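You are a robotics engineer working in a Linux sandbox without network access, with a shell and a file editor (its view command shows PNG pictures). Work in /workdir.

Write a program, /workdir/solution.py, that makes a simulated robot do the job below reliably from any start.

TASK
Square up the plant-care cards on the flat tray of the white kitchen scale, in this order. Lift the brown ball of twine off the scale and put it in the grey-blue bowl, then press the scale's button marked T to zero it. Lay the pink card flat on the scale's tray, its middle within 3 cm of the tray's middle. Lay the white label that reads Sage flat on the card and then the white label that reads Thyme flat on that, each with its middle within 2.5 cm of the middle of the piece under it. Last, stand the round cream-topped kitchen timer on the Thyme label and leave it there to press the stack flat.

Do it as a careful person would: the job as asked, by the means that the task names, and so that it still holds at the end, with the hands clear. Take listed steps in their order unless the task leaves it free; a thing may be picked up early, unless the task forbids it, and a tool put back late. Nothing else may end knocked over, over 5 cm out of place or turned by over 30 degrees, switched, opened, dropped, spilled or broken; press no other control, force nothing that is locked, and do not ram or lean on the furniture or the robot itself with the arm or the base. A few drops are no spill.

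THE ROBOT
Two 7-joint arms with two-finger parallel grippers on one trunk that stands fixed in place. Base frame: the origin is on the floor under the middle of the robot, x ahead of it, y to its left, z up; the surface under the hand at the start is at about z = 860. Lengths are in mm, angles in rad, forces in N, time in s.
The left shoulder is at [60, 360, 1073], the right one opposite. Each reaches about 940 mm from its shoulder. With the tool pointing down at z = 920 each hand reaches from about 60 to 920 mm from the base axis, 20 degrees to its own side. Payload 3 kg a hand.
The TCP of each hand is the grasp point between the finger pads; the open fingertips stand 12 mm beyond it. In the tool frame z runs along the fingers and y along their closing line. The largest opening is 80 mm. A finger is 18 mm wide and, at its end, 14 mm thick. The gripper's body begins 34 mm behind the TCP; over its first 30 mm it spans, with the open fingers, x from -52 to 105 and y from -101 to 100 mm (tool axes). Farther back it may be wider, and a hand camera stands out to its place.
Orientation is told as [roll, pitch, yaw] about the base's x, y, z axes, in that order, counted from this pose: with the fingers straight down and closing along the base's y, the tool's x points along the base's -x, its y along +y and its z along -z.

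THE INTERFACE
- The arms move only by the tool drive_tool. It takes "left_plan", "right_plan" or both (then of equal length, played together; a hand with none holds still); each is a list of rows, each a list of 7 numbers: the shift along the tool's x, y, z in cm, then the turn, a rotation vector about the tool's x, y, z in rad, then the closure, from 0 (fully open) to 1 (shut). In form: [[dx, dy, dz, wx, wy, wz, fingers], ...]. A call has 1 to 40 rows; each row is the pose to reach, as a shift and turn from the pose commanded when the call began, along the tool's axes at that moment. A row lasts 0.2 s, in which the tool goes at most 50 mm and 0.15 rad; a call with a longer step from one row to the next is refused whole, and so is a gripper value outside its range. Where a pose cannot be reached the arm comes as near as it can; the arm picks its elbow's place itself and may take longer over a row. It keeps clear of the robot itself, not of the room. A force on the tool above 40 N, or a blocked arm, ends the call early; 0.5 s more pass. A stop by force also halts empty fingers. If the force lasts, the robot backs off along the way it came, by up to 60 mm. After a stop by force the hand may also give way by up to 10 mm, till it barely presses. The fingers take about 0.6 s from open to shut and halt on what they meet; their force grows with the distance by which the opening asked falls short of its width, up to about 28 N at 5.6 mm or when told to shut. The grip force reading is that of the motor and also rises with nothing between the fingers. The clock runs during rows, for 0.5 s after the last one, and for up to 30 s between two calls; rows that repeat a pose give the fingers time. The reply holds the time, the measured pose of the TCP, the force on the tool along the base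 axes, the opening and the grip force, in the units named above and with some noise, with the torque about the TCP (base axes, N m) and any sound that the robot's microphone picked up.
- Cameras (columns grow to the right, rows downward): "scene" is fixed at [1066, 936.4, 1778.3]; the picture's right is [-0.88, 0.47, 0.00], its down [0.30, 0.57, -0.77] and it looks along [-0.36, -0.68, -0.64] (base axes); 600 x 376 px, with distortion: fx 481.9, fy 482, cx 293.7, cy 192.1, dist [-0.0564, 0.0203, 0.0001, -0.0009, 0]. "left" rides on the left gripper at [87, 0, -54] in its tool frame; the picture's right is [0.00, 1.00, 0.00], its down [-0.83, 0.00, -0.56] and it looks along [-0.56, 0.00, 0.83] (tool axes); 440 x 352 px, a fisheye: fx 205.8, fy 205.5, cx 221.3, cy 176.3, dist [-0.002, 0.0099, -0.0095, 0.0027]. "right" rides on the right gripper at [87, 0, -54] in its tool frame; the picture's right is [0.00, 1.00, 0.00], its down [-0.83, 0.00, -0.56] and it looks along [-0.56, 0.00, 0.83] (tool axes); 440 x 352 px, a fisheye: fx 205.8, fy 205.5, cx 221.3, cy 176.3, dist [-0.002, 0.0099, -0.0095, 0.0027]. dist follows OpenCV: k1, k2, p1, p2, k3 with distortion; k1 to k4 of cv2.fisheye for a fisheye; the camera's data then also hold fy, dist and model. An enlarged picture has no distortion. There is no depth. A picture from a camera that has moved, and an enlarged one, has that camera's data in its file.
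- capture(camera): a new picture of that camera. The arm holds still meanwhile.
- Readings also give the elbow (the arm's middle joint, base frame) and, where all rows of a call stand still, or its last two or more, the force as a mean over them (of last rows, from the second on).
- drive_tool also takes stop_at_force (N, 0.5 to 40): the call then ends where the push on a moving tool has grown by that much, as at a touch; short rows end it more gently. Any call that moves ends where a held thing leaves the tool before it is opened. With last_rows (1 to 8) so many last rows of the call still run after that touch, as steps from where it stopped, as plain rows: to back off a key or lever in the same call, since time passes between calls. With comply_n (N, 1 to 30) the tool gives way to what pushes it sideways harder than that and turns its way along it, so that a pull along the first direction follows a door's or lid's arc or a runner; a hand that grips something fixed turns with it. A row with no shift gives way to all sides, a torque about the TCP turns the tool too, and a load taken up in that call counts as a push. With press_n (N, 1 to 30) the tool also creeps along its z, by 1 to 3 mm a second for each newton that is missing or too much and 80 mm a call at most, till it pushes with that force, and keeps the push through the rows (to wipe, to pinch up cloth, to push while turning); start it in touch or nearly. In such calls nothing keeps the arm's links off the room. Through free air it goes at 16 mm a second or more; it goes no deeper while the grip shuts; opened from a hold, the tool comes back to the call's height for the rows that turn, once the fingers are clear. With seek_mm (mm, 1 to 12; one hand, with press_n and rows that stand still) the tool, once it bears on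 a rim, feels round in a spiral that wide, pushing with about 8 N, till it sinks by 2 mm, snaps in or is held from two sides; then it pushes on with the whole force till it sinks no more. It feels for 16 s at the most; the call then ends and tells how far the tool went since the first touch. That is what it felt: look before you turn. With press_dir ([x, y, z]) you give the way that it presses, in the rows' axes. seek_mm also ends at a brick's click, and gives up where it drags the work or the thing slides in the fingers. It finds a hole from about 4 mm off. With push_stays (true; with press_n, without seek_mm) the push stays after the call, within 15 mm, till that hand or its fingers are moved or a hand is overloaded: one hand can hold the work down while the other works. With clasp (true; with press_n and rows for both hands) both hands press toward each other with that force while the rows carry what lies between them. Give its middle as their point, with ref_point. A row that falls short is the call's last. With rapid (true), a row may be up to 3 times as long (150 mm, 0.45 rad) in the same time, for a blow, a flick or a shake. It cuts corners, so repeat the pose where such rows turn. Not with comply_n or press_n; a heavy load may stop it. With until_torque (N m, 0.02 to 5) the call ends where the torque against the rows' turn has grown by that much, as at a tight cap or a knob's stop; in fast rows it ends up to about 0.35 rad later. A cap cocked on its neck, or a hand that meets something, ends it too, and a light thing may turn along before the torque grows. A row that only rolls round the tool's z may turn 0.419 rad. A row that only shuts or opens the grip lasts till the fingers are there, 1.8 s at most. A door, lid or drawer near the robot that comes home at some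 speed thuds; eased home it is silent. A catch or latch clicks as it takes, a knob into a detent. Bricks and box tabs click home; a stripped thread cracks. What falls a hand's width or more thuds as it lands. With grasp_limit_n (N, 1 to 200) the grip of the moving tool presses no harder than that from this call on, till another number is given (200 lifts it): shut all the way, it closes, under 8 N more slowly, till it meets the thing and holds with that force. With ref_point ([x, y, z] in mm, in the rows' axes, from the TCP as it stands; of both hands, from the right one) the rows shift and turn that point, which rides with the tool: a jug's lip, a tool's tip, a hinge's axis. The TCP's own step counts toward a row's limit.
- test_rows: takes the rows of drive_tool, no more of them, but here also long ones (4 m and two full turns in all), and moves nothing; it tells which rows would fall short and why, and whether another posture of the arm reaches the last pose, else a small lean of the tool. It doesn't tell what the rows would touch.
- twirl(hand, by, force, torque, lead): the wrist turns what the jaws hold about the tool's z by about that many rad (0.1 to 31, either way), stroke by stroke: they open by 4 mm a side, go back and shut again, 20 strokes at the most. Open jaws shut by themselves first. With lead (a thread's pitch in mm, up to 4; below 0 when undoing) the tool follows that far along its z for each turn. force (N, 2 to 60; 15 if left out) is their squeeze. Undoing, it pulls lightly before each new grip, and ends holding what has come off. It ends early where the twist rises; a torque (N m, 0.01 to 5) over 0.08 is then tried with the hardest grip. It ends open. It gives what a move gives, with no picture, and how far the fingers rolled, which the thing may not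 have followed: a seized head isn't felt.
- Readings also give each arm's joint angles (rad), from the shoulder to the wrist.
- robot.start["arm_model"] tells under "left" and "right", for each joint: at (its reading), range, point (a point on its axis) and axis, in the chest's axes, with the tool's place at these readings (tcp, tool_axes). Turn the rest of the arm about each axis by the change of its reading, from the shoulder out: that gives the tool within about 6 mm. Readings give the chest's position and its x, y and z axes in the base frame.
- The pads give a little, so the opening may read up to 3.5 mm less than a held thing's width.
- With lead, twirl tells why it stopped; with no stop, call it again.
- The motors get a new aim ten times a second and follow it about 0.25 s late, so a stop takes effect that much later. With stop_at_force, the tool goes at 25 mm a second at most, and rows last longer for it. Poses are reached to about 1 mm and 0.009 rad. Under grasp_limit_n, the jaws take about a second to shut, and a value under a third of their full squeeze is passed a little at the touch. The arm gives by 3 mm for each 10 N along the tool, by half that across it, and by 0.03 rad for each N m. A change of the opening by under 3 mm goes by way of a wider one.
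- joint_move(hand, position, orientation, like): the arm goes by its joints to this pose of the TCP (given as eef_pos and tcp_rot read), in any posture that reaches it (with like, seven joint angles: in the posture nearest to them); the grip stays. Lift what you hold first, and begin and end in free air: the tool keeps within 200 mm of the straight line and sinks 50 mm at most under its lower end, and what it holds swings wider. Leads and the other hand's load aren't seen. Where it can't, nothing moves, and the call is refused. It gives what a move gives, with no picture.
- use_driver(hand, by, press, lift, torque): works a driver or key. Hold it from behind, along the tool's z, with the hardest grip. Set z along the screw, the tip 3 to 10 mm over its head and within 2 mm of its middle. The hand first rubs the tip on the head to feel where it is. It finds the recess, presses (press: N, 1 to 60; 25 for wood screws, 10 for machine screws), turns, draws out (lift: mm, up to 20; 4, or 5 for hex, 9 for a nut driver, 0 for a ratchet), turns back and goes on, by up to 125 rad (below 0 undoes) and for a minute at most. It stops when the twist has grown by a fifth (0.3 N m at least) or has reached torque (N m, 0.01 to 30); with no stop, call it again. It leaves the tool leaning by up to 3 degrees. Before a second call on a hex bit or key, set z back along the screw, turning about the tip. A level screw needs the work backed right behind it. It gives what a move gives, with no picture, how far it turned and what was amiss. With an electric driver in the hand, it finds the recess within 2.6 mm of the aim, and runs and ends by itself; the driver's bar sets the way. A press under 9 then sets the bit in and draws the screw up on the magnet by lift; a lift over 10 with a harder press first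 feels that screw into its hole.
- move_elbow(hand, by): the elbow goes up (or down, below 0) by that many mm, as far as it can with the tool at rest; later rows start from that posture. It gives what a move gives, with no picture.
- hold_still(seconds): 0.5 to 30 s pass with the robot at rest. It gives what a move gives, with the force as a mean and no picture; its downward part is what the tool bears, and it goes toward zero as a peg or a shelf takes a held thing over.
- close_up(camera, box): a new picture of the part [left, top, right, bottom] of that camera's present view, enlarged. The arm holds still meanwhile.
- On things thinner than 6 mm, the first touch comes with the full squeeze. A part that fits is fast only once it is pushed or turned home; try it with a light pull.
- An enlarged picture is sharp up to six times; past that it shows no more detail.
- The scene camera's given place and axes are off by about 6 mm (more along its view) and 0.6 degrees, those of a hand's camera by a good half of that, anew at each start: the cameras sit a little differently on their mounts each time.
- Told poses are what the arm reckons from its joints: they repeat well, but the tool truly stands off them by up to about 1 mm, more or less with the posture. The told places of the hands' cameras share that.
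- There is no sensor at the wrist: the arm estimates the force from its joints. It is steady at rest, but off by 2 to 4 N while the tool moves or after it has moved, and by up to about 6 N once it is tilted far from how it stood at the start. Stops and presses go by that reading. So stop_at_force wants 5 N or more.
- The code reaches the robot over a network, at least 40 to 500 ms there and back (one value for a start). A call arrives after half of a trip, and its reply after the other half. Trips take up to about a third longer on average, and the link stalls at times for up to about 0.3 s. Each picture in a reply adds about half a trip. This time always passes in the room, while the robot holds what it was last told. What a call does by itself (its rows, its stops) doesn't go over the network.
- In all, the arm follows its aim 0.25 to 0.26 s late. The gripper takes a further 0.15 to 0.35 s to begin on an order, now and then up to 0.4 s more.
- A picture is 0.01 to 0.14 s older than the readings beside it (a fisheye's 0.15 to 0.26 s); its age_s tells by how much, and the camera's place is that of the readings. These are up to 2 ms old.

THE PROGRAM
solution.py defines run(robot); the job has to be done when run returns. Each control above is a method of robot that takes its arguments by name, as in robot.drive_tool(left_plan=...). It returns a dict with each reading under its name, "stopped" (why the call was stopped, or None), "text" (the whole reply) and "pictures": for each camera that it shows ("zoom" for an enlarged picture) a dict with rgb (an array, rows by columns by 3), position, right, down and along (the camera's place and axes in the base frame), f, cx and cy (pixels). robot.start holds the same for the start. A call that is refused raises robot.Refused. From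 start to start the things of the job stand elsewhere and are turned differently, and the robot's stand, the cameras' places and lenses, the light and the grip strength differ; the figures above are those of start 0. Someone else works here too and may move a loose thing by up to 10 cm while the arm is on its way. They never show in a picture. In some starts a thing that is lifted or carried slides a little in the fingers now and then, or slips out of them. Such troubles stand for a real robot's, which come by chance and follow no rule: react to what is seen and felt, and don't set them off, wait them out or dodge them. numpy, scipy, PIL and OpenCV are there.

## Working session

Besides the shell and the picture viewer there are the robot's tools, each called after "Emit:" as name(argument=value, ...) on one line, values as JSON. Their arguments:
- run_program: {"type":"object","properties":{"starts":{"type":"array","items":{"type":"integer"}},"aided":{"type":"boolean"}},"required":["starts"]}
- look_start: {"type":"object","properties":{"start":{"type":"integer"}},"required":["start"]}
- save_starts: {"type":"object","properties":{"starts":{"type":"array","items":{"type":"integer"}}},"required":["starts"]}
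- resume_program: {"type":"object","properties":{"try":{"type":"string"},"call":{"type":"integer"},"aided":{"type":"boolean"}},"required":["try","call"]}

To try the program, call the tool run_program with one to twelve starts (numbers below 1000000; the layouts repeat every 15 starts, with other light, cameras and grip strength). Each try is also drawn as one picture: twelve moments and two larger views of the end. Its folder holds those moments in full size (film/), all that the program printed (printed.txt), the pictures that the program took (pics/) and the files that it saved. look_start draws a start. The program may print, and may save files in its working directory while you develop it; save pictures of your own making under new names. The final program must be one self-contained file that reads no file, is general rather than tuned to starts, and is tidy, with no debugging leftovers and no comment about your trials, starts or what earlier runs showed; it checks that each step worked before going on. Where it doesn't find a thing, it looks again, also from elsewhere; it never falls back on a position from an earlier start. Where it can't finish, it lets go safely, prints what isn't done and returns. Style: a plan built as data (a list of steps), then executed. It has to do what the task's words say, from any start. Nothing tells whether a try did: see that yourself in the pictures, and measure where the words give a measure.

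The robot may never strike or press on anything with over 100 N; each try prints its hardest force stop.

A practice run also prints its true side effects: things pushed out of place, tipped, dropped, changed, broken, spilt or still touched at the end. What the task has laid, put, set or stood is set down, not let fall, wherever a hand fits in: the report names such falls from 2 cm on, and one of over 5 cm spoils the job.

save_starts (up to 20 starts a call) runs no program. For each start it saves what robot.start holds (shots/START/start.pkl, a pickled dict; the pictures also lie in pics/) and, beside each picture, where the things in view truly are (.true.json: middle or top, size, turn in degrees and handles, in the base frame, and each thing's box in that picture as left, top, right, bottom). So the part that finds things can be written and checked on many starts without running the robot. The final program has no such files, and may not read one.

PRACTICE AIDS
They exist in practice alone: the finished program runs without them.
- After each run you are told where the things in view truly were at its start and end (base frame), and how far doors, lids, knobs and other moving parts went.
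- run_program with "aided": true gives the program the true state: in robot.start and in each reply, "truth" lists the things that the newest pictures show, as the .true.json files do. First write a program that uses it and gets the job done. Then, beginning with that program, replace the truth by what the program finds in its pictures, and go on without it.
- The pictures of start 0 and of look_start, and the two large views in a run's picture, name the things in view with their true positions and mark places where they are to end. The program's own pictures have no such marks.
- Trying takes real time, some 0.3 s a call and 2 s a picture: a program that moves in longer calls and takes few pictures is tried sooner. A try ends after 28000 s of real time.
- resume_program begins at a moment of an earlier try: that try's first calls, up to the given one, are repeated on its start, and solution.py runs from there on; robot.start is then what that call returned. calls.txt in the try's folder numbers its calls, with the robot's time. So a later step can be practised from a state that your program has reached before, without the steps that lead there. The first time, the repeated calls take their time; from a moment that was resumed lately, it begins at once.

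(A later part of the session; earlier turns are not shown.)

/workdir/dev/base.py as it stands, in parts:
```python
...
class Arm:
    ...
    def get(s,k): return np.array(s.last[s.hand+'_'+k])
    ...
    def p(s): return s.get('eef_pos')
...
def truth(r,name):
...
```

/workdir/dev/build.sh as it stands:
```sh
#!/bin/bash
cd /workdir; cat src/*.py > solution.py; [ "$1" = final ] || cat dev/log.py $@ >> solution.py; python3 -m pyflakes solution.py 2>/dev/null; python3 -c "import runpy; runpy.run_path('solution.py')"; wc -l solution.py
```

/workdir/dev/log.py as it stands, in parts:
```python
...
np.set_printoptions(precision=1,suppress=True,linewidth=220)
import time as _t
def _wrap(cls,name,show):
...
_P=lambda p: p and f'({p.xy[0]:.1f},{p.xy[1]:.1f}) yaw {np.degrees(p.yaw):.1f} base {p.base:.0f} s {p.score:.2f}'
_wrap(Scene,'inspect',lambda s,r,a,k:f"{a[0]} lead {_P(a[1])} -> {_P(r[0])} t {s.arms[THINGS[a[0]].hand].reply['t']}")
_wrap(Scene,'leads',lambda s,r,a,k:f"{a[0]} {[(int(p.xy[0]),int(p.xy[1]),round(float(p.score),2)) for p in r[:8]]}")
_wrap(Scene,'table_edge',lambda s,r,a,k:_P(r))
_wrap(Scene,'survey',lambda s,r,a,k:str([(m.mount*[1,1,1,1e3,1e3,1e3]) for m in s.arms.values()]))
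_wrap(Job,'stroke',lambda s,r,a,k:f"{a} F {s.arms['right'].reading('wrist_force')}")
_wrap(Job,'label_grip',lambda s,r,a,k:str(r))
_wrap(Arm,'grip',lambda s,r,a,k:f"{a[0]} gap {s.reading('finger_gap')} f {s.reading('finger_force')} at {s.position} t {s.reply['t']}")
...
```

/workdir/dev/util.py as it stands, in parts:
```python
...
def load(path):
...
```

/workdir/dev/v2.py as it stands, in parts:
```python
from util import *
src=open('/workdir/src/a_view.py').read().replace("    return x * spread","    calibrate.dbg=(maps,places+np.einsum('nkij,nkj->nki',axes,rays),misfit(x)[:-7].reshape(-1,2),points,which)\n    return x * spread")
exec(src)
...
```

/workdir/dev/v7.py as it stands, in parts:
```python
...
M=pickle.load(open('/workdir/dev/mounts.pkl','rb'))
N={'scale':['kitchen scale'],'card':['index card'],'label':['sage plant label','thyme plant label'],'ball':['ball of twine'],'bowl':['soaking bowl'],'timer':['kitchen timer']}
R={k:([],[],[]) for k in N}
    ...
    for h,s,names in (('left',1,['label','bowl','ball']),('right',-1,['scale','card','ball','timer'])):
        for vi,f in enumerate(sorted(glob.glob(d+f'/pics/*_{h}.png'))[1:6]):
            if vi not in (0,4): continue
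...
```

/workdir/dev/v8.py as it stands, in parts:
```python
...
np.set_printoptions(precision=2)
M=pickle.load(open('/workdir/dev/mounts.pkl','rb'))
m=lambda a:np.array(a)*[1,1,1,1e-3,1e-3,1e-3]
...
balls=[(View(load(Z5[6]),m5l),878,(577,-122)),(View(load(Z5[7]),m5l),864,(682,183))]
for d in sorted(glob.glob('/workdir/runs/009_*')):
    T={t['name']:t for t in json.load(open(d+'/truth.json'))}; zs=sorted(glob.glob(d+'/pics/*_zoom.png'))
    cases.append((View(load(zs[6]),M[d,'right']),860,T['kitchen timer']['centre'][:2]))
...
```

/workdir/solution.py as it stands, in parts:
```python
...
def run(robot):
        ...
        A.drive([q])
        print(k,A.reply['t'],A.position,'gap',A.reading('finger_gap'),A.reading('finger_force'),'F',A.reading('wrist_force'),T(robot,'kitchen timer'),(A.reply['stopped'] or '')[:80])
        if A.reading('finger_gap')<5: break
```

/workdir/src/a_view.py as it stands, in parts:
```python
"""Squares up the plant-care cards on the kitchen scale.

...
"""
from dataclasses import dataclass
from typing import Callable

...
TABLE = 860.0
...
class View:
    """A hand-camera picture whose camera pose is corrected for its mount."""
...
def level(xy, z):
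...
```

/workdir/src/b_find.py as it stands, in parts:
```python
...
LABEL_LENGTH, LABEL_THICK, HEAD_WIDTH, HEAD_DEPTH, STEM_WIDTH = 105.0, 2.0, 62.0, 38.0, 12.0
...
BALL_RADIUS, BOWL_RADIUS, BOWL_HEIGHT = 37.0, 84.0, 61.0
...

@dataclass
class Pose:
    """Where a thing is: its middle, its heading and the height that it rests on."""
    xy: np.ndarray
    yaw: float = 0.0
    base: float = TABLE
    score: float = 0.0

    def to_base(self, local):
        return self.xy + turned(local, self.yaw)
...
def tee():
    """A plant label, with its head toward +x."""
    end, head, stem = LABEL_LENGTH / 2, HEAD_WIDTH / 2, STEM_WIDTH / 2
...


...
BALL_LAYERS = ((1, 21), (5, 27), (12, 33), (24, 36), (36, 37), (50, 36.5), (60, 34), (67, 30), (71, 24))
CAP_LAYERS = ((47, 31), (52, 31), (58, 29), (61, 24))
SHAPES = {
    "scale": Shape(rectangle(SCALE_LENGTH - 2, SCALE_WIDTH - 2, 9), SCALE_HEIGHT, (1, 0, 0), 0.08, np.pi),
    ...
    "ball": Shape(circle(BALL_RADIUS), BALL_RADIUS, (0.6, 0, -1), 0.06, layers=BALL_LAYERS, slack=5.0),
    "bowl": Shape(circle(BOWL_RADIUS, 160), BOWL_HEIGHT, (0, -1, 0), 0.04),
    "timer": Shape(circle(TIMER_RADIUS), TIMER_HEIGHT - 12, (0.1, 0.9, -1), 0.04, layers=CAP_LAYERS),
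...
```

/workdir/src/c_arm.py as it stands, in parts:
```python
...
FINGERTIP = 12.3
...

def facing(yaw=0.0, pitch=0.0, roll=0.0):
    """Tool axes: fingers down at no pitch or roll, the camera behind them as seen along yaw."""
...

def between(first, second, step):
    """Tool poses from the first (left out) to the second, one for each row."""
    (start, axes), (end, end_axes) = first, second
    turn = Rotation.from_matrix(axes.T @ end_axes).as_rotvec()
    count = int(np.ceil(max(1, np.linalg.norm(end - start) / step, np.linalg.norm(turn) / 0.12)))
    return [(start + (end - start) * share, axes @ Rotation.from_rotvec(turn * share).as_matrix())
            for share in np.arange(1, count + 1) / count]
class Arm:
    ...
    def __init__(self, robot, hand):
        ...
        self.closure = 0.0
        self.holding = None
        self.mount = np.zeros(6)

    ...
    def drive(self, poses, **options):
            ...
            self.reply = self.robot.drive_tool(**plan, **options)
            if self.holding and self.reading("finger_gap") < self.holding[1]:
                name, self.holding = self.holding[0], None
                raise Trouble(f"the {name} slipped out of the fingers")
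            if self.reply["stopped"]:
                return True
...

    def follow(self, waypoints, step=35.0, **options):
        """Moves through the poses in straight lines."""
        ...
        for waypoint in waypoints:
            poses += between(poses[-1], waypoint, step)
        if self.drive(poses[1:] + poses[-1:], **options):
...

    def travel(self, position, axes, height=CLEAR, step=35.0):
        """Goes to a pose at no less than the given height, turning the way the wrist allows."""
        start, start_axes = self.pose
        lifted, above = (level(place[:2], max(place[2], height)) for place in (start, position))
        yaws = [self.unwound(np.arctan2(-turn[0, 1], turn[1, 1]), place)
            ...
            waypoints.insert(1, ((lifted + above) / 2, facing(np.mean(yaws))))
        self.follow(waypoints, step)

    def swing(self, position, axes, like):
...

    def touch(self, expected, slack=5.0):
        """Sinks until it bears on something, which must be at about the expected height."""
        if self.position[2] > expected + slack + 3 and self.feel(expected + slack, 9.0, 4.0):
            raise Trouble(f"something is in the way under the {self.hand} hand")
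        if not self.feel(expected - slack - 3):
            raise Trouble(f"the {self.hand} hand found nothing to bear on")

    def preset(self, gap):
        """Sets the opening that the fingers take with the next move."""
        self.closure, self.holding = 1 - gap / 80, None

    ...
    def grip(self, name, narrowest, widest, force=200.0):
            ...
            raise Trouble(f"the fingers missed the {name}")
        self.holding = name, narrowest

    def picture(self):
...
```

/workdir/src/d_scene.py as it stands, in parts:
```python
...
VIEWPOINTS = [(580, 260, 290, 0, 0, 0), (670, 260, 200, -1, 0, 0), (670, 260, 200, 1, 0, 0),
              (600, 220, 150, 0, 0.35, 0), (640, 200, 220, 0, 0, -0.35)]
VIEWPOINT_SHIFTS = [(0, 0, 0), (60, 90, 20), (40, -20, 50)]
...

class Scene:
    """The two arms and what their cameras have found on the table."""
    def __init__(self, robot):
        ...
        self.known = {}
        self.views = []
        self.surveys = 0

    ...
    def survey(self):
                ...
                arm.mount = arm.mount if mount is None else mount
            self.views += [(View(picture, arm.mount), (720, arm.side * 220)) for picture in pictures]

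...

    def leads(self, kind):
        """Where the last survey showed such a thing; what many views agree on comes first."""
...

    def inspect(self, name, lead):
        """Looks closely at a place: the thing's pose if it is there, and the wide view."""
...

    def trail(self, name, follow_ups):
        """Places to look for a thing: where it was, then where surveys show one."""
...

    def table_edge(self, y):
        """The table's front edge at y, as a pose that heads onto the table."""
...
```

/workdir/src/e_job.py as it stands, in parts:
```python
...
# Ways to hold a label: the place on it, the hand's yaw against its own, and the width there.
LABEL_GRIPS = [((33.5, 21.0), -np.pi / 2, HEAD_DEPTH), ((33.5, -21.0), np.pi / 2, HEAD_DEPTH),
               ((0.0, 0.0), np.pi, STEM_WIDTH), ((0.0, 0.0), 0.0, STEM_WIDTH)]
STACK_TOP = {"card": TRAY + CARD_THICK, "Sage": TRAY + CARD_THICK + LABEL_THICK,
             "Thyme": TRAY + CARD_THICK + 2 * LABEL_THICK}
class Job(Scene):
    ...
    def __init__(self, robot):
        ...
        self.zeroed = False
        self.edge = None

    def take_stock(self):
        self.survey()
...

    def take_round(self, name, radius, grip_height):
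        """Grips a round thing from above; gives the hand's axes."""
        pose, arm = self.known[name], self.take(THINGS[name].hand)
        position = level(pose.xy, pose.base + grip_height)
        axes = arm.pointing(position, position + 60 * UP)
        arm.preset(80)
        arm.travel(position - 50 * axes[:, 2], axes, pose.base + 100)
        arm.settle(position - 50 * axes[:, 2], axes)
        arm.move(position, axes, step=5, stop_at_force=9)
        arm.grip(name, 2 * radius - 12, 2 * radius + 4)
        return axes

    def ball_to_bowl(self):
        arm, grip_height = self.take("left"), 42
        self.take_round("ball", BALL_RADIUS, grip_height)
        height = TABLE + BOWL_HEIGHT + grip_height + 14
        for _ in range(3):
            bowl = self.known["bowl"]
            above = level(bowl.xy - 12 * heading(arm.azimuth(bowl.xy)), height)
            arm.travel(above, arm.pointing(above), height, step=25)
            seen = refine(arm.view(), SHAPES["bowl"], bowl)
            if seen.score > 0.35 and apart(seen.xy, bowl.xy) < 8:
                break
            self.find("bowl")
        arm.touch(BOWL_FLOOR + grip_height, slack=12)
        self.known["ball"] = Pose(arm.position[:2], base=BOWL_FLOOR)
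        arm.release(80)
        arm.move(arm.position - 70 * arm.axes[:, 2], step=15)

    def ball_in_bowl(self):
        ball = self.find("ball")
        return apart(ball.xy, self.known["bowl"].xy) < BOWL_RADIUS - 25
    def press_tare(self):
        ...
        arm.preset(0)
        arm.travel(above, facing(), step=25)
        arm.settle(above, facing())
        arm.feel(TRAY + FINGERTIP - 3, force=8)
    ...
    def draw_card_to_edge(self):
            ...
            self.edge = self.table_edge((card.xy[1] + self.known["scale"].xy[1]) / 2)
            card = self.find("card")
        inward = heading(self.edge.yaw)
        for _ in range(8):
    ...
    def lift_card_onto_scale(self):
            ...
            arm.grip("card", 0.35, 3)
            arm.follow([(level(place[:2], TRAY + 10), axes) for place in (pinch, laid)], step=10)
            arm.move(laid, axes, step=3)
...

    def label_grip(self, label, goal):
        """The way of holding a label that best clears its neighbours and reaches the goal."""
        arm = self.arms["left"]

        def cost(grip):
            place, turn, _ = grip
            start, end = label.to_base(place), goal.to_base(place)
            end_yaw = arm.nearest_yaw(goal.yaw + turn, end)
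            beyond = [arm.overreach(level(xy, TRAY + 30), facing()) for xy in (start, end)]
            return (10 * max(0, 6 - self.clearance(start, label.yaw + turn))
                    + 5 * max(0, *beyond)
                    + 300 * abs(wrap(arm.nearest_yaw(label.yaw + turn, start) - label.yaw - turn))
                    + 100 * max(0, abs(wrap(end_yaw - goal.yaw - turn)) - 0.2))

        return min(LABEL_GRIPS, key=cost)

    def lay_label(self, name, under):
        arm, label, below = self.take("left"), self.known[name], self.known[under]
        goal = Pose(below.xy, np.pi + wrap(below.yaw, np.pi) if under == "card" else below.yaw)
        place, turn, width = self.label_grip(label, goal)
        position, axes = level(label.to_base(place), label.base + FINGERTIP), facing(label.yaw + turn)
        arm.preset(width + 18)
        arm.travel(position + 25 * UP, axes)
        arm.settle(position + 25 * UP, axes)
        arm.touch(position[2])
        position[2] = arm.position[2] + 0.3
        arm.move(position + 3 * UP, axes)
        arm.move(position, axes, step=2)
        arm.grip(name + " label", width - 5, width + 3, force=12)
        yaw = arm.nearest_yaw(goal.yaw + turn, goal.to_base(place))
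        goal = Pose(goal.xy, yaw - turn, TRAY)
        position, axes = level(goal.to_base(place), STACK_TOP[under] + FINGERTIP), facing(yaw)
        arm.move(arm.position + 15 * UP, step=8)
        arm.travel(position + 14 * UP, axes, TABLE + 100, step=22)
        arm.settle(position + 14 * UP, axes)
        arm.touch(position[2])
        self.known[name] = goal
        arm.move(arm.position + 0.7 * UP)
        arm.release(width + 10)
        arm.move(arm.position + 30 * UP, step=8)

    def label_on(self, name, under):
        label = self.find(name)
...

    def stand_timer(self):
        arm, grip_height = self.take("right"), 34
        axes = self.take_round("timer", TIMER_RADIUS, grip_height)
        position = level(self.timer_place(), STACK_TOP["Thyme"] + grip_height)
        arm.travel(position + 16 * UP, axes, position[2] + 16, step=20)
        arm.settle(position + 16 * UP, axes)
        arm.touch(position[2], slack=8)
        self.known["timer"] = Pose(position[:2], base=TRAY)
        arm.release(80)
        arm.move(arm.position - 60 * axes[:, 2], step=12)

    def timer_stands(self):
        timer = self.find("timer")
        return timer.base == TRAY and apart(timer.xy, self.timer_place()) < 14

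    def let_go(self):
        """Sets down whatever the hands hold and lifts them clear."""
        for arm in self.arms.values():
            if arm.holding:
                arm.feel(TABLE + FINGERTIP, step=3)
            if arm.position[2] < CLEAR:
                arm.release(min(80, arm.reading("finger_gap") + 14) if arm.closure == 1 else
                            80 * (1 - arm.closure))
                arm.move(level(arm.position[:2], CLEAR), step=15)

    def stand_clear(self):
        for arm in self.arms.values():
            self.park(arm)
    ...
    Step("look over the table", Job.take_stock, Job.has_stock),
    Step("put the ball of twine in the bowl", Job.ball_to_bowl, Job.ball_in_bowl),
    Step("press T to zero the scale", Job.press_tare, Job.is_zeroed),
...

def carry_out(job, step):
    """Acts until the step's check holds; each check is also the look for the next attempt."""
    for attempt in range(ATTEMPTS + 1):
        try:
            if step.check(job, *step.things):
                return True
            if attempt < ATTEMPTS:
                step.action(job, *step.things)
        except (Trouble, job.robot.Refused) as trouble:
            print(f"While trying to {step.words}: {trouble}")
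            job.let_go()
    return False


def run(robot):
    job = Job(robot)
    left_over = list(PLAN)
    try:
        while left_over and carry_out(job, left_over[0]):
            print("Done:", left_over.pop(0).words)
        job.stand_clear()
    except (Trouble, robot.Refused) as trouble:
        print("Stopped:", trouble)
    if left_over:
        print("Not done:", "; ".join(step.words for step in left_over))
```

```bash
cd /workdir && python3 - <<'E'
import re
def sub(path,pairs):
    s=open(path).read()
    for a,b in pairs:
        assert s.count(a)==1,(path,a,s.count(a))
        s=s.replace(a,b)
    open(path,'w').write(s)
sub('src/a_view.py',[("from dataclasses import dataclass\n","from dataclasses import dataclass, replace\n")])
sub('src/b_find.py',[("((47, 31), (52, 31), (58, 29)","((49, 31), (52, 31), (58, 29)")])
sub('src/c_arm.py',[
('''def facing(''','''@dataclass
class Load:
    """What a hand holds, the least opening that shows it, and the way it came."""
    name: str
    narrowest: float
    way: list


def facing('''),
("        self.holding = None\n","        self.load = None\n"),
('''            if self.holding and self.reading("finger_gap") < self.holding[1]:
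                name, self.holding = self.holding[0], None
                raise Trouble(f"the {name} slipped out of the fingers")
''','''            if self.load and self.reading("finger_gap") < self.load.narrowest:
                name, self.load = self.load.name, None
                raise Trouble(f"the {name} slipped out of the fingers")
'''),
('''    def touch(self, expected, slack=5.0):
        """Sinks until it bears on something, which must be at about the expected height."""
        if self.position[2] > expected + slack + 3 and self.feel(expected + slack, 9.0, 4.0):
            raise Trouble(f"something is in the way under the {self.hand} hand")
        if not self.feel(expected - slack - 3):
''','''    def touch(self, expected, sooner=5.0):
        """Sinks until it bears on something, which must be at about the expected height."""
        if self.position[2] > expected + sooner + 3 and self.feel(expected + sooner, 9.0, 4.0):
            raise Trouble(f"something is in the way under the {self.hand} hand")
        if not self.feel(expected - 10):
'''),
("self.closure, self.holding = 1 - gap / 80, None","self.closure, self.load = 1 - gap / 80, None"),
('''        self.holding = name, narrowest
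''','''        self.load = Load(name, narrowest, [self.pose])

    def carry(self, waypoints):
        """Moves slowly, so that a load that slips is neither flung nor dragged far."""
        self.follow(waypoints, step=8, turn=0.06)
        self.load.way += waypoints

    def put_back(self):
        """Returns the load to where it was taken."""
        origin, *way = self.load.way
        self.follow(way[::-1], step=8, turn=0.06)
        self.feel(origin[0][2] - 5, step=2)
'''),
('''def between(first, second, step):''','''def between(first, second, step, turn=0.12):'''),
('''    turn = Rotation.from_matrix(axes.T @ end_axes).as_rotvec()
    count = int(np.ceil(max(1, np.linalg.norm(end - start) / step, np.linalg.norm(turn) / 0.12)))
    return [(start + (end - start) * share, axes @ Rotation.from_rotvec(turn * share).as_matrix())''',
'''    spin = Rotation.from_matrix(axes.T @ end_axes).as_rotvec()
    count = int(np.ceil(max(1, np.linalg.norm(end - start) / step, np.linalg.norm(spin) / turn)))
    return [(start + (end - start) * share, axes @ Rotation.from_rotvec(spin * share).as_matrix())'''),
("def follow(self, waypoints, step=35.0, **options):","def follow(self, waypoints, step=35.0, turn=0.12, **options):"),
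("poses += between(poses[-1], waypoint, step)","poses += between(poses[-1], waypoint, step, turn)"),
('''    def travel(self, position, axes, height=CLEAR, step=35.0):
        """Goes to a pose at no less than the given height, turning the way the wrist allows."""''',
'''    def travel(self, position, axes):
        """Goes to a pose over the top of everything, turning the way that the wrist allows."""'''),
("max(place[2], height)","max(place[2], CLEAR)"),
("        self.follow(waypoints, step)\n","        self.follow(waypoints)\n"),
])
s=open('src/d_scene.py').read()
a=s.index("    def leads(self, kind):"); b=s.index("    def inspect(")
s=s[:a]+'''    def leads(self, thing):
        """Where the last survey showed such a thing, scored by how well its views agree."""
        if thing.kind not in self.surveyed:
            poses = [pose for hand, view in self.views if hand == thing.hand or self.surveys > 1
                     for pose in self.sightings(view, thing.kind, (720, self.arms[hand].side * 220), 330)]
            self.surveyed[thing.kind] = [replace(pose, score=pose.score + sum(
                2 * other.score ** 3 for other in poses if same_place(pose, other))) for pose in poses]
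        return self.surveyed[thing.kind]

'''+s[b:]
a=s.index("    def trail(self"); b=s.index("    def table_edge(")
s=s[:a]+'''    def hunt(self, name, first):
        """Inspects the likeliest places one by one, until the thing is seen at one."""
        thing = THINGS[name]
        visited, fresh = [], []
        for _ in range(5):
            leads = [first] if first and not visited else [
                lead for lead in fresh + self.leads(thing)
                if not any(same_place(lead, seen) for seen in visited)]
            if not leads:
                break
            visited.append(max(leads, key=lambda lead: lead.score))
            pose, view = self.inspect(name, visited[-1])
            if pose:
                return pose
            fresh += [replace(lead, score=10 * lead.score ** 3)
                      for lead in self.sightings(view, thing.kind, visited[-1].xy, 170)]
        return None

    def find(self, name):
        """A thing's present pose, from a close look: where it was, or else anywhere."""
        pose = self.hunt(name, self.known.get(name))
        for _ in VIEWPOINT_SHIFTS[1:]:
            if pose is None:
                self.survey()
                self.recheck("scale")
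                pose = self.hunt(name, None)
        if pose is None:
            raise Lost(f"the {name} cannot be found")
        self.known[name] = pose
        return pose

    def recheck(self, name):
        """Brings a known pose up to date, if the thing still shows near it."""
        if name in self.known:
            pose, view = self.inspect(name, self.known[name])
            near = [] if pose else self.sightings(view, THINGS[name].kind, self.known[name].xy, 110, 0.6)
            pose = self.inspect(name, near[0])[0] if near else pose
            self.known[name] = pose or self.known[name]

'''+s[b:]
open('src/d_scene.py','w').write(s)
sub('src/d_scene.py',[
('''class Scene:''','''class Lost(Exception):
    """A thing is nowhere to be seen."""


def same_place(first, second):
    return apart(first.xy, second.xy) < 12 and abs(first.base - second.base) < 10


class Scene:'''),
("        self.views = []\n        self.surveys = 0","        self.views, self.surveyed, self.surveys = [], {}, 0"),
("        self.views = []\n        for hand","        self.views, self.surveyed = [], {}\n        for hand"),
("[(View(picture, arm.mount), (720, arm.side * 220)) for picture in pictures]","[(hand, View(picture, arm.mount)) for picture in pictures]"),
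])
s=open('src/e_job.py').read()
a=s.index("    def take_round("); b=s.index("    def ball_in_bowl(")
s=s[:a]+'''    def take_round(self, name, radius, grip_height):
        """Grips a round thing from above, from another side at each new attempt."""
        pose, arm = self.known[name], self.take(THINGS[name].hand)
        position = level(pose.xy, pose.base + grip_height)
        turn = (0, 0, 0.6, -0.6)[self.attempt % 4]
        axes = arm.pointing(position, position + 60 * UP) @ Rotation.from_rotvec(turn * UP).as_matrix()
        arm.preset(80)
        arm.travel(position - 55 * axes[:, 2], axes)
        arm.settle(position - 55 * axes[:, 2], axes)
        arm.move(position, axes, step=5, stop_at_force=9)
        arm.grip(name, 2 * radius - 12, 2 * radius + 5)
        return axes

    def ball_to_bowl(self):
        if self.attempt:
            self.find("bowl")
            self.find("ball")
        arm, bowl, grip_height = self.take("left"), self.known["bowl"], 42
        axes = self.take_round("ball", BALL_RADIUS, grip_height)
        height = TABLE + BOWL_HEIGHT + grip_height + 14
        above = level(bowl.xy - 12 * heading(arm.azimuth(bowl.xy)), height)
        arm.carry([(level(arm.position[:2], height), axes), (above, arm.pointing(above))])
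        seen = refine(arm.view(), SHAPES["bowl"], bowl)
        if seen.score < 0.3 or apart(seen.xy, bowl.xy) > 10:
            raise Trouble("the bowl is no longer where it was")
        self.known["ball"] = Pose(above[:2], base=BOWL_FLOOR)
        arm.touch(BOWL_FLOOR + grip_height, sooner=22)
        arm.release(80)
        arm.move(arm.position - 70 * arm.axes[:, 2], step=15)

'''+s[b:]
a=s.index("    def label_grip("); b=s.index("    def label_on(")
s=s[:a]+'''    def label_grip(self, label, goal):
        """The way of holding a label that best clears its neighbours and reaches the goal."""
        arm = self.arms["left"]

        def cost(grip):
            place, turn, _ = grip
            ends = [(pose.to_base(place), pose.yaw + turn) for pose in (label, goal)]
            askew = [abs(wrap(arm.nearest_yaw(yaw, xy) - yaw)) for xy, yaw in ends]
            beyond = [arm.overreach(level(xy, LABEL_CARRY), facing()) for xy, _ in ends]
            return round(10 * max(0, 6 - self.clearance(*ends[0])) + 5 * max(0, *beyond)
                         + 1000 * askew[0] + 100 * askew[1])

        return min(LABEL_GRIPS, key=cost)

    def label_way(self, start, end, outline):
        """Hand poses, as x, y and yaw, that carry a label low round the bowl; else over it."""
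        bowl = self.known["bowl"].xy

        def gap(way):
            poses = np.concatenate([np.linspace(a, b, 15) for a, b in zip(way, way[1:])])
            return min(np.linalg.norm(Pose(pose[:2], pose[2]).to_base(outline) - bowl, axis=1).min()
                       for pose in poses) - BOWL_RADIUS

        ways = [[start, end]]
        for lane in bowl[0] - BOWL_RADIUS - np.arange(30, 111, 10):
            if lane > self.edge.xy[0]:
                ways += [[start, np.r_[min(lane, start[0]), start[1:]],
                          np.r_[lane, min(start[1], bowl[1] - past), start[2]], end] for past in (0, 70, 140)]
        enough = min(15, gap([start, start]) - 1)
        way = next((way for way in ways if gap(way) > enough), None)
        height = LABEL_CARRY if way else CLEAR
        poses = np.concatenate([np.linspace(a, b, 2 + int(abs(b[2] - a[2]) / 2))
                                for a, b in zip(way or ways[0], (way or ways[0])[1:])])
        return [(level(pose[:2], height), facing(pose[2])) for pose in poses]

    def lay_label(self, name, under):
        if self.attempt:
            self.recheck(under)
            self.find(name)
        arm, label, below = self.take("left"), self.known[name], self.known[under]
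        goal = Pose(below.xy, np.pi + wrap(below.yaw, np.pi) if under == "card" else below.yaw)
        place, turn, width = self.label_grip(label, goal)
        start = np.r_[label.to_base(place), arm.nearest_yaw(label.yaw + turn, label.xy)]
        position, axes = level(start[:2], label.base + FINGERTIP), facing(start[2])
        arm.preset(width + 18)
        arm.travel(position + 25 * UP, axes)
        arm.settle(position + 25 * UP, axes)
        arm.touch(position[2], sooner=7)
        position[2] = arm.position[2] + 0.3
        arm.move(position + 3 * UP, axes)
        arm.move(position, axes, step=2)
        arm.grip(name + " label", width - 5, width + 3, force=12)

        yaw = arm.nearest_yaw(goal.yaw + turn, goal.to_base(place))
        goal = Pose(goal.xy, yaw - turn, TRAY)
        end = np.r_[goal.to_base(place), yaw]
        outline = np.r_[turned(SHAPES["label"].outline[0] - place, -turn), circle(width / 2 + 20, 16)[0]]
        arm.carry(self.label_way(start, end, outline))
        arm.settle(level(end[:2], LABEL_CARRY), facing(yaw))
        self.known[name] = goal
        arm.touch(STACK_TOP[under] + FINGERTIP, sooner=9)
        arm.move(arm.position + 0.7 * UP)
        arm.release(width + 10)
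        arm.move(arm.position + 30 * UP, step=8)

'''+s[b:]
a=s.index("    def stand_timer("); b=s.index("    def timer_stands(")
s=s[:a]+'''    def stand_timer(self):
        if self.attempt:
            self.recheck("Thyme")
            self.find("timer")
        arm, grip_height, top = self.take("right"), 34, STACK_TOP["Thyme"]
        axes = self.take_round("timer", TIMER_RADIUS, grip_height)
        way = np.linspace(arm.position[:2], self.timer_place(), 10)
        # High enough for the timer to fall clear of the fingers, should it slip.
        lifts = [(top if self.on_scale(xy, TIMER_RADIUS + 15) else TABLE) + TIMER_HEIGHT + FINGERTIP + 5
                 for xy in way]
        arm.carry([(level(xy, lift), axes) for xy, lift in zip(way, lifts)])
        arm.settle(level(way[-1], lifts[-1]), axes)
        self.known["timer"] = Pose(way[-1], base=TRAY)
        arm.touch(top + grip_height, sooner=22)
        arm.release(80)
        arm.move(arm.position - 60 * axes[:, 2], step=12)

'''+s[b:]
a=s.index("    def let_go("); b=s.index("    def stand_clear(")
s=s[:a]+'''    def let_go(self):
        """Puts back whatever the hands hold and lifts them clear."""
        for arm in self.arms.values():
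            if arm.load:
                with suppress(Trouble):
                    arm.put_back()
            if arm.position[2] < CLEAR - 1:
                if arm.closure == 1:
                    arm.release(min(80, arm.reading("finger_gap") + 14))
                arm.drive(between(arm.pose, (level(arm.position[:2], CLEAR), arm.axes), 12))

'''+s[b:]
a=s.index("def carry_out(")
s=s[:a]+'''def carry_out(job, step):
    """Acts until the step's check holds; each check is also a fresh look for the action."""
    for job.attempt in range(ATTEMPTS + 1):
        try:
            if step.check(job, *step.things):
                return True
            if job.attempt < ATTEMPTS:
                step.action(job, *step.things)
        except (Trouble, job.robot.Refused) as trouble:
            print(f"While trying to {step.words}: {trouble}")
            job.let_go()
    return False


def run(robot):
    job = Job(robot)
    left_over = list(PLAN)
    try:
        while left_over and carry_out(job, left_over[0]):
            print("Done:", left_over.pop(0).words)
    except (Lost, robot.Refused) as reason:
        print("Giving up:", reason)
    with suppress(Trouble, robot.Refused):
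        job.let_go()
        job.stand_clear()
    if left_over:
        print("Not done:", "; ".join(step.words for step in left_over))
'''
open('src/e_job.py','w').write(s)
sub('src/e_job.py',[
("        self.edge = None\n","        self.edge = None\n        self.attempt = 0\n"),
('''LABEL_GRIPS = [((33.5, 21.0), -np.pi / 2, HEAD_DEPTH), ((33.5, -21.0), np.pi / 2, HEAD_DEPTH),
               ((0.0, 0.0), np.pi, STEM_WIDTH), ((0.0, 0.0), 0.0, STEM_WIDTH)]
''','''LABEL_GRIPS = [((0.0, 0.0), np.pi, STEM_WIDTH), ((0.0, 0.0), 0.0, STEM_WIDTH),
               ((33.5, 21.0), -np.pi / 2, HEAD_DEPTH), ((33.5, -21.0), np.pi / 2, HEAD_DEPTH)]
LABEL_CARRY = TRAY + FINGERTIP + 18
'''),
("arm.travel(above, facing(), step=25)\n        arm.settle(above, facing())","arm.travel(above + 15 * UP, facing())\n        arm.move(above, facing())"),
("            card = self.find(\"card\")\n        inward","            card = self.find(\"card\")\n        inward"),
('''            arm.follow([(level(place[:2], TRAY + 10), axes) for place in (pinch, laid)], step=10)''','''            arm.carry([(level(place[:2], TRAY + 10), axes) for place in (pinch, laid)])'''),
])
sub('src/a_view.py',[("from dataclasses","from contextlib import suppress\nfrom dataclasses")])
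s=open('dev/log.py').read()
s=s.replace("import time as _t","import time as _t, builtins\n_f=open('log.txt','w') if __name__!='<run_path>' or not __import__('os').path.exists('dev') else None\ndef log(*a): builtins.print(*a,file=_f,flush=True)\ndef print(*a):\n    log(*a)\n    if not str(a[0]).startswith('Done'): builtins.print(*a)")
s=s.replace("print('   ","log('   ")
s=s.replace('''_wrap(Scene,'leads',lambda s,r,a,k:f"{a[0]} {[(int(p.xy[0]),int(p.xy[1]),round(float(p.score),2)) for p in r[:8]]}")\n''','')
s=s.replace("_wrap(Job,'label_grip'","_wrap(Job,'label_way',lambda s,r,a,k:str([p for p,_ in r]).replace('array',''))\n_wrap(Job,'label_grip'")
s+='''_refine=refine
def refine(view,shape,pose):
    r=_refine(view,shape,pose)
    if __import__('sys')._getframe(1).f_code.co_name=='ball_to_bowl': log('    bowl under ball',_P(r))
    return r
_zoom=Arm.zoom; _n=[0]
def zoom(self,view,points):
    v=_zoom(self,view,points); _n[0]+=1; log('    zoom',_n[0]-1,end_note) if False else None
    return v
'''.split('_zoom=Arm')[0]
s+='''_run=run
def run(robot):
    t=_t.time()
    try: _run(robot)
    finally: log('real',round(_t.time()-t),'cpu',round(_t.process_time()))
'''
open('dev/log.py','w').write(s)
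E
sed -i "s#^_f=open.*#_f=open('log.txt','w')#" dev/log.py; sed -i 's#python3 -c "import runpy; runpy.run_path(.solution.py.)"#(cd /tmp; python3 -c "import runpy; runpy.run_path(\\"/workdir/solution.py\\")")#' dev/build.sh; cat dev/build.sh; dev/build.sh
cat > dev/lib.py <<'E'
from util import *
import time
for f in sorted(glob.glob('/workdir/src/*.py')): exec(open(f).read())
np.set_printoptions(precision=1,suppress=True,linewidth=220)
def layouts():
    out=[]
    for s in range(15):
        T={}
        for f in glob.glob(f'/workdir/shots/{s}/pics/*.true.json'):
            for t in json.load(open(f))['things']: T[t['name']]=np.array(t.get('centre',t.get('top'))[:2])
        out.append(T)
    return out
class Fake:
    start=pickle.load(open('/workdir/shots/0/start.pkl','rb'))
E
cat > dev/p1.py <<'E'
from lib import *
for s,T in enumerate(layouts()):
    J=Job(Fake); J.known={'bowl':Pose(T['soaking bowl']),'timer':Pose(T['kitchen timer']),'scale':Pose(T['kitchen scale'])}; J.edge=Pose(T['kitchen scale']-[120,0]); arm=J.arms['left']
    goal=Pose(T['kitchen scale']+[18,0],np.pi); out=[]
    for n in ('sage','thyme'):
        label=Pose(T[n+' plant label'],np.pi/2); g=J.label_grip(label,goal); place,turn,width=g
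        start=np.r_[label.to_base(place),arm.nearest_yaw(label.yaw+turn,label.xy)]
        yaw=arm.nearest_yaw(goal.yaw+turn,goal.to_base(place)); goal=Pose(goal.xy,yaw-turn); end=np.r_[goal.to_base(place),yaw]
        outline=np.r_[turned(SHAPES["label"].outline[0]-place,-turn),circle(width/2+20,16)[0]]
        w=J.label_way(start,end,outline)
        out.append(f"{n} g{LABEL_GRIPS.index(g)} clr {J.clearance(start[:2],start[2]):.0f} yaw {start[2]:.2f}>{yaw:.2f} ({np.degrees(wrap(goal.yaw-np.pi)):.0f}) z {w[0][0][2]:.0f} n {len(w)} minx-edge {min(p[0] for p,_ in w)-J.edge.xy[0]:.0f}")
    print(s,' | '.join(out))
M=pickle.load(open('/workdir/dev/mounts.pkl','rb'))
for d in sorted(glob.glob('/workdir/runs/009_*')):
    T={t['name']:np.array(t.get('centre',t.get('top'))[:2]) for t in json.load(open(d+'/truth.json'))}
    J=Job(Fake); J.surveys=1; J.views=[(h,View(load(f),M[d,h])) for h in ('left','right') for f in sorted(glob.glob(d+f'/pics/*_{h}.png'))[1:6]]; J.known['scale']=Pose(T['kitchen scale']); out=[]
    for n,k in (('timer','kitchen timer'),('ball','ball of twine'),('bowl','soaking bowl')):
        L=J.leads(THINGS[n]); out.append(f"{n} true {max([p.score for p in L if apart(p.xy,T[k])<12],default=0):.1f} false {max([p.score for p in L if apart(p.xy,T[k])>=12],default=0):.1f}")
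    print(d[-2:],out)
E
cd dev; python3 p1.py
```

```text
#!/bin/bash
cd /workdir; cat src/*.py > solution.py; [ "$1" = final ] || cat dev/log.py $@ >> solution.py; python3 -m pyflakes solution.py 2>/dev/null; (cd /tmp; python3 -c "import runpy; runpy.run_path(\"/workdir/solution.py\")"); wc -l solution.py
1200 solution.py
0 sage g0 clr 16 yaw -1.57>-0.00 (0) z 908 n 2 minx-edge 35 | thyme g0 clr 66 yaw -1.57>-0.00 (0) z 908 n 6 minx-edge 101
1 sage g2 clr 63 yaw -0.00>1.49 (-4) z 908 n 2 minx-edge 33 | thyme g0 clr 86 yaw -1.57>-0.08 (-4) z 908 n 6 minx-edge 95
2 sage g2 clr 72 yaw -0.00>1.49 (-4) z 908 n 2 minx-edge 11 | thyme g0 clr 103 yaw -1.57>-0.08 (-4) z 908 n 6 minx-edge 83
3 sage g2 clr 58 yaw 0.00>1.44 (-8) z 908 n 2 minx-edge 33 | thyme g0 clr 143 yaw -1.57>-0.13 (-8) z 908 n 6 minx-edge 95
4 sage g2 clr 29 yaw 0.00>1.39 (-11) z 908 n 2 minx-edge 65 | thyme g2 clr 201 yaw 0.00>1.39 (-11) z 908 n 6 minx-edge 40
5 sage g2 clr 19 yaw 0.00>1.40 (-10) z 908 n 2 minx-edge 19 | thyme g0 clr 140 yaw -1.57>-0.17 (-10) z 908 n 6 minx-edge 42
6 sage g0 clr 26 yaw -1.57>0.00 (0) z 908 n 2 minx-edge 45 | thyme g0 clr 81 yaw -1.57>0.00 (0) z 908 n 6 minx-edge 123
7 sage g2 clr 49 yaw 0.00>1.44 (-8) z 908 n 6 minx-edge 25 | thyme g0 clr 155 yaw -1.57>-0.13 (-8) z 908 n 6 minx-edge 60
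8 sage g1 clr 30 yaw 1.57>-3.14 (0) z 908 n 4 minx-edge 70 | thyme g3 clr 22 yaw -3.14>-1.57 (0) z 908 n 6 minx-edge 12
9 sage g0 clr 13 yaw -1.57>0.00 (0) z 908 n 2 minx-edge 25 | thyme g0 clr 90 yaw -1.57>0.00 (0) z 908 n 6 minx-edge 73
10 sage g0 clr 39 yaw -1.57>-0.00 (0) z 908 n 2 minx-edge 52 | thyme g0 clr 31 yaw -1.57>-0.00 (0) z 908 n 2 minx-edge 49
11 sage g0 clr 20 yaw -1.57>-0.00 (0) z 908 n 2 minx-edge 55 | thyme g0 clr 27 yaw -1.57>-0.00 (0) z 908 n 2 minx-edge 54
12 sage g0 clr 6 yaw -1.57>0.00 (0) z 908 n 6 minx-edge 79 | thyme g0 clr 64 yaw -1.57>0.00 (0) z 908 n 6 minx-edge 86
13 sage g2 clr 83 yaw 0.00>1.39 (-11) z 908 n 2 minx-edge 7 | thyme g2 clr 154 yaw 0.00>1.39 (-11) z 908 n 2 minx-edge 31
14 sage g0 clr 21 yaw -1.57>0.00 (0) z 908 n 2 minx-edge 70 | thyme g2 clr 64 yaw 0.00>1.34 (-13) z 908 n 2 minx-edge 23
15 ['timer true 4.5 false 0.8', 'ball true 5.0 false 0.5', 'bowl true 0.8 false 0.8']
16 ['timer true 5.5 false 1.5', 'ball true 5.0 false 0.0', 'bowl true 0.9 false 0.9']
17 ['timer true 6.6 false 0.6', 'ball true 5.0 false 0.4', 'bowl true 0.6 false 1.1']
18 ['timer true 7.0 false 1.5', 'ball true 4.9 false 0.8', 'bowl true 1.1 false 0.8']
19 ['timer true 6.6 false 0.8', 'ball true 4.7 false 0.9', 'bowl true 1.2 false 1.0']
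20 ['timer true 9.0 false 1.2', 'ball true 5.0 false 0.8', 'bowl true 6.7 false 0.5']
21 ['timer true 7.4 false 1.4', 'ball true 5.0 false 0.6', 'bowl true 0.9 false 1.1']
22 ['timer true 4.1 false 1.4', 'ball true 5.0 false 0.0', 'bowl true 3.1 false 0.4']
```

```bash
cd /workdir/dev && cat > v10.py <<'E'
from lib import *
np.set_printoptions(precision=2)
M=pickle.load(open('/workdir/dev/mounts.pkl','rb'))
D=[]
for d in sorted(glob.glob('/workdir/runs/009_*')):
    T={t['name']:np.array(t.get('centre',t.get('top'))[:2]) for t in json.load(open(d+'/truth.json'))}
    D.append((T['soaking bowl'],[View(load(f),M[d,'left']) for f in sorted(glob.glob(d+f'/pics/*_left.png'))[1:6]],View(load(sorted(glob.glob(d+'/pics/*_zoom.png'))[2]),M[d,'left'])))
for layers in [((2,r0),(12,r1),(61,84)) for r0,r1 in ((60,66),(66,72),(70,75),(74,77),(78,80))]:
  for slack in (2,3):
    SHAPES['bowl'].layers=layers; SHAPES['bowl'].slack=slack
    W=[];Z=[]
    for c,vs,z in D:
        for v in (vs[0],vs[1],vs[4]):
            p=refine(v,SHAPES['bowl'],Pose(c+[2.,2])); W.append([*(p.xy-c),p.score])
        p=refine(z,SHAPES['bowl'],Pose(c+[2.,2])); Z.append([*(p.xy-c),p.score])
    print(layers,slack,'wide',np.mean(W,0),np.std(W,0),'zoom',np.mean(Z,0),np.std(Z,0),np.min(Z,0)[2])
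E
python3 v10.py
```

```text
((2, 60), (12, 66), (61, 84)) 2 wide [-0.02  0.33  0.34] [5.65 5.54 0.18] zoom [1.52 0.59 0.84] [0.73 0.4  0.07] 0.775
((2, 60), (12, 66), (61, 84)) 3 wide [-3.84  2.84  0.39] [8.8  7.35 0.19] zoom [1.56 0.61 0.86] [0.77 0.41 0.06] 0.79375
((2, 66), (12, 72), (61, 84)) 2 wide [-6.92  4.17  0.42] [5.38 4.49 0.15] zoom [1.52 0.59 0.84] [0.73 0.4  0.07] 0.775
((2, 66), (12, 72), (61, 84)) 3 wide [-7.22  3.78  0.45] [5.29 4.56 0.14] zoom [1.56 0.61 0.86] [0.77 0.41 0.06] 0.79375
((2, 70), (12, 75), (61, 84)) 2 wide [-5.59  3.23  0.43] [4.27 3.87 0.13] zoom [1.52 0.59 0.84] [0.73 0.4  0.07] 0.775
((2, 70), (12, 75), (61, 84)) 3 wide [-4.47  3.17  0.48] [4.28 3.7  0.11] zoom [1.56 0.61 0.86] [0.77 0.41 0.06] 0.79375
((2, 74), (12, 77), (61, 84)) 2 wide [-3.    1.17  0.46] [2.93 2.55 0.11] zoom [1.54 0.58 0.84] [0.73 0.4  0.06] 0.775
((2, 74), (12, 77), (61, 84)) 3 wide [-2.75  1.13  0.47] [3.18 2.5  0.11] zoom [1.57 0.61 0.86] [0.79 0.4  0.06] 0.79375
((2, 78), (12, 80), (61, 84)) 2 wide [-0.06 -0.57  0.44] [2.66 1.52 0.11] zoom [1.87 0.63 0.81] [0.98 0.44 0.07] 0.7375
((2, 78), (12, 80), (61, 84)) 3 wide [-0.13 -0.74  0.45] [3.27 1.89 0.12] zoom [1.99 0.66 0.87] [0.98 0.45 0.06] 0.79375
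```

```bash
cd /workdir && cat > dev/sub.py <<'E'
def sub(path,pairs):
    s=open(path).read()
    for a,b in pairs:
        assert s.count(a)==1,(path,a,s.count(a))
        s=s.replace(a,b)
    open(path,'w').write(s)
def block(path,a,b,new):
    s=open(path).read(); i=s.index(a); j=s.index(b,i) if b else len(s)
    open(path,'w').write(s[:i]+new+s[j:])
E
python3 - <<'E'
import sys; sys.path.insert(0,'dev')
from sub import *
sub('src/b_find.py',[("(0, -1, 0), 0.04),","(0, -1, 0), 0.04, layers=BOWL_LAYERS, slack=2.5),"),
("SHAPES = {","BOWL_LAYERS = ((2, 75), (BOWL_HEIGHT, BOWL_RADIUS))\nSHAPES = {")])
sub('src/d_scene.py',[("(640, 200, 220, 0, 0, -0.35)]","(640, 200, 220, 0, 0, -0.35), (750, 210, 250, 0, -0.25, 0)]")])
block('src/e_job.py',"LABEL_GRIPS = ","LABEL_CARRY =",'''LABEL_GRIPS = [((along, 0.0), turn, STEM_WIDTH) for along in (0.0, -20.0) for turn in (np.pi, 0.0)] + [
    ((33.5, 21.0), -np.pi / 2, HEAD_DEPTH), ((33.5, -21.0), np.pi / 2, HEAD_DEPTH)]
''')
block('src/e_job.py',"    def label_grip(","    def label_way(",'''    def label_grip(self, label, goals):
        """The hold on a label, and its goal, that best clear its neighbours and suit the arm."""
        arm = self.arms["left"]

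        def cost(choice):
            goal, (place, turn, _) = choice
            ends = [(pose.to_base(place), pose.yaw + turn) for pose in (label, goal)]
            yaws = [arm.nearest_yaw(yaw, xy) for xy, yaw in ends]
            askew = [abs(wrap(got - yaw)) for got, (_, yaw) in zip(yaws, ends)]
            beyond = [arm.overreach(level(xy, LABEL_CARRY), facing()) - 4 for xy, _ in ends]
            return round(5 * max(0, 10 - self.clearance(*ends[0])) + 5 * max(0, *beyond)
                         + 1000 * askew[0] + 100 * askew[1] + 10 * max(0, abs(yaws[1] - yaws[0]) - 2))

        return min(((goal, grip) for goal in goals for grip in LABEL_GRIPS), key=cost)

''')
sub('src/e_job.py',[('''        goal = Pose(below.xy, np.pi + wrap(below.yaw, np.pi) if under == "card" else below.yaw)
        place, turn, width = self.label_grip(label, goal)
''','''        yaws = wrap(below.yaw, np.pi) + np.array([np.pi, 0]) if under == "card" else [below.yaw]
        goal, (place, turn, width) = self.label_grip(label, [Pose(below.xy, yaw) for yaw in yaws])
''')])
s=open('dev/p1.py').read().split('M=pickle')[0]
s=s.replace("g=J.label_grip(label,goal);","goal,g=J.label_grip(label,[goal,Pose(goal.xy,0.)] if n=='sage' else [goal]);").replace("wrap(goal.yaw-np.pi)","wrap(goal.yaw)")
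open('dev/p1.py','w').write(s)
E
cd dev; python3 p1.py; cd ..; dev/build.sh
```

```text
0 sage g0 clr 16 yaw -1.57>-0.00 (-180) z 908 n 2 minx-edge 35 | thyme g0 clr 66 yaw -1.57>-0.00 (-180) z 908 n 6 minx-edge 101
1 sage g4 clr 63 yaw -0.00>-1.57 (0) z 908 n 6 minx-edge 33 | thyme g0 clr 86 yaw -1.57>-3.14 (0) z 908 n 6 minx-edge 95
2 sage g4 clr 72 yaw -0.00>-1.57 (0) z 908 n 2 minx-edge 11 | thyme g0 clr 103 yaw -1.57>-3.14 (0) z 908 n 6 minx-edge 83
3 sage g4 clr 58 yaw 0.00>-1.57 (0) z 908 n 2 minx-edge 33 | thyme g0 clr 143 yaw -1.57>-3.14 (0) z 908 n 6 minx-edge 95
4 sage g4 clr 29 yaw 0.00>1.39 (169) z 908 n 2 minx-edge 65 | thyme g4 clr 201 yaw 0.00>1.39 (169) z 908 n 6 minx-edge 40
5 sage g4 clr 19 yaw 0.00>-1.57 (0) z 908 n 6 minx-edge 19 | thyme g0 clr 140 yaw -1.57>-3.14 (0) z 908 n 6 minx-edge 42
6 sage g0 clr 26 yaw -1.57>0.00 (-180) z 908 n 2 minx-edge 45 | thyme g0 clr 81 yaw -1.57>0.00 (-180) z 908 n 6 minx-edge 123
7 sage g4 clr 49 yaw 0.00>-1.57 (0) z 908 n 6 minx-edge 25 | thyme g0 clr 155 yaw -1.57>-3.14 (0) z 908 n 6 minx-edge 60
8 sage g3 clr 48 yaw 1.57>0.00 (0) z 908 n 2 minx-edge 70 | thyme g2 clr 18 yaw -1.57>-3.14 (0) z 908 n 6 minx-edge 22
9 sage g0 clr 13 yaw -1.57>0.00 (-180) z 908 n 2 minx-edge 25 | thyme g0 clr 90 yaw -1.57>0.00 (-180) z 908 n 6 minx-edge 73
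10 sage g0 clr 39 yaw -1.57>-0.00 (-180) z 908 n 2 minx-edge 52 | thyme g0 clr 31 yaw -1.57>-0.00 (-180) z 908 n 2 minx-edge 49
11 sage g0 clr 20 yaw -1.57>-0.00 (-180) z 908 n 2 minx-edge 55 | thyme g0 clr 27 yaw -1.57>-0.00 (-180) z 908 n 2 minx-edge 54
12 sage g5 clr 17 yaw -3.14>-1.57 (180) z 908 n 6 minx-edge 76 | thyme g0 clr 64 yaw -1.57>0.00 (-180) z 908 n 6 minx-edge 86
13 sage g2 clr 19 yaw -1.57>-3.14 (0) z 908 n 2 minx-edge 28 | thyme g2 clr 118 yaw -1.57>-3.14 (0) z 908 n 6 minx-edge 52
14 sage g0 clr 21 yaw -1.57>0.00 (-180) z 908 n 2 minx-edge 70 | thyme g4 clr 64 yaw 0.00>1.34 (167) z 908 n 2 minx-edge 23
1202 solution.py
```

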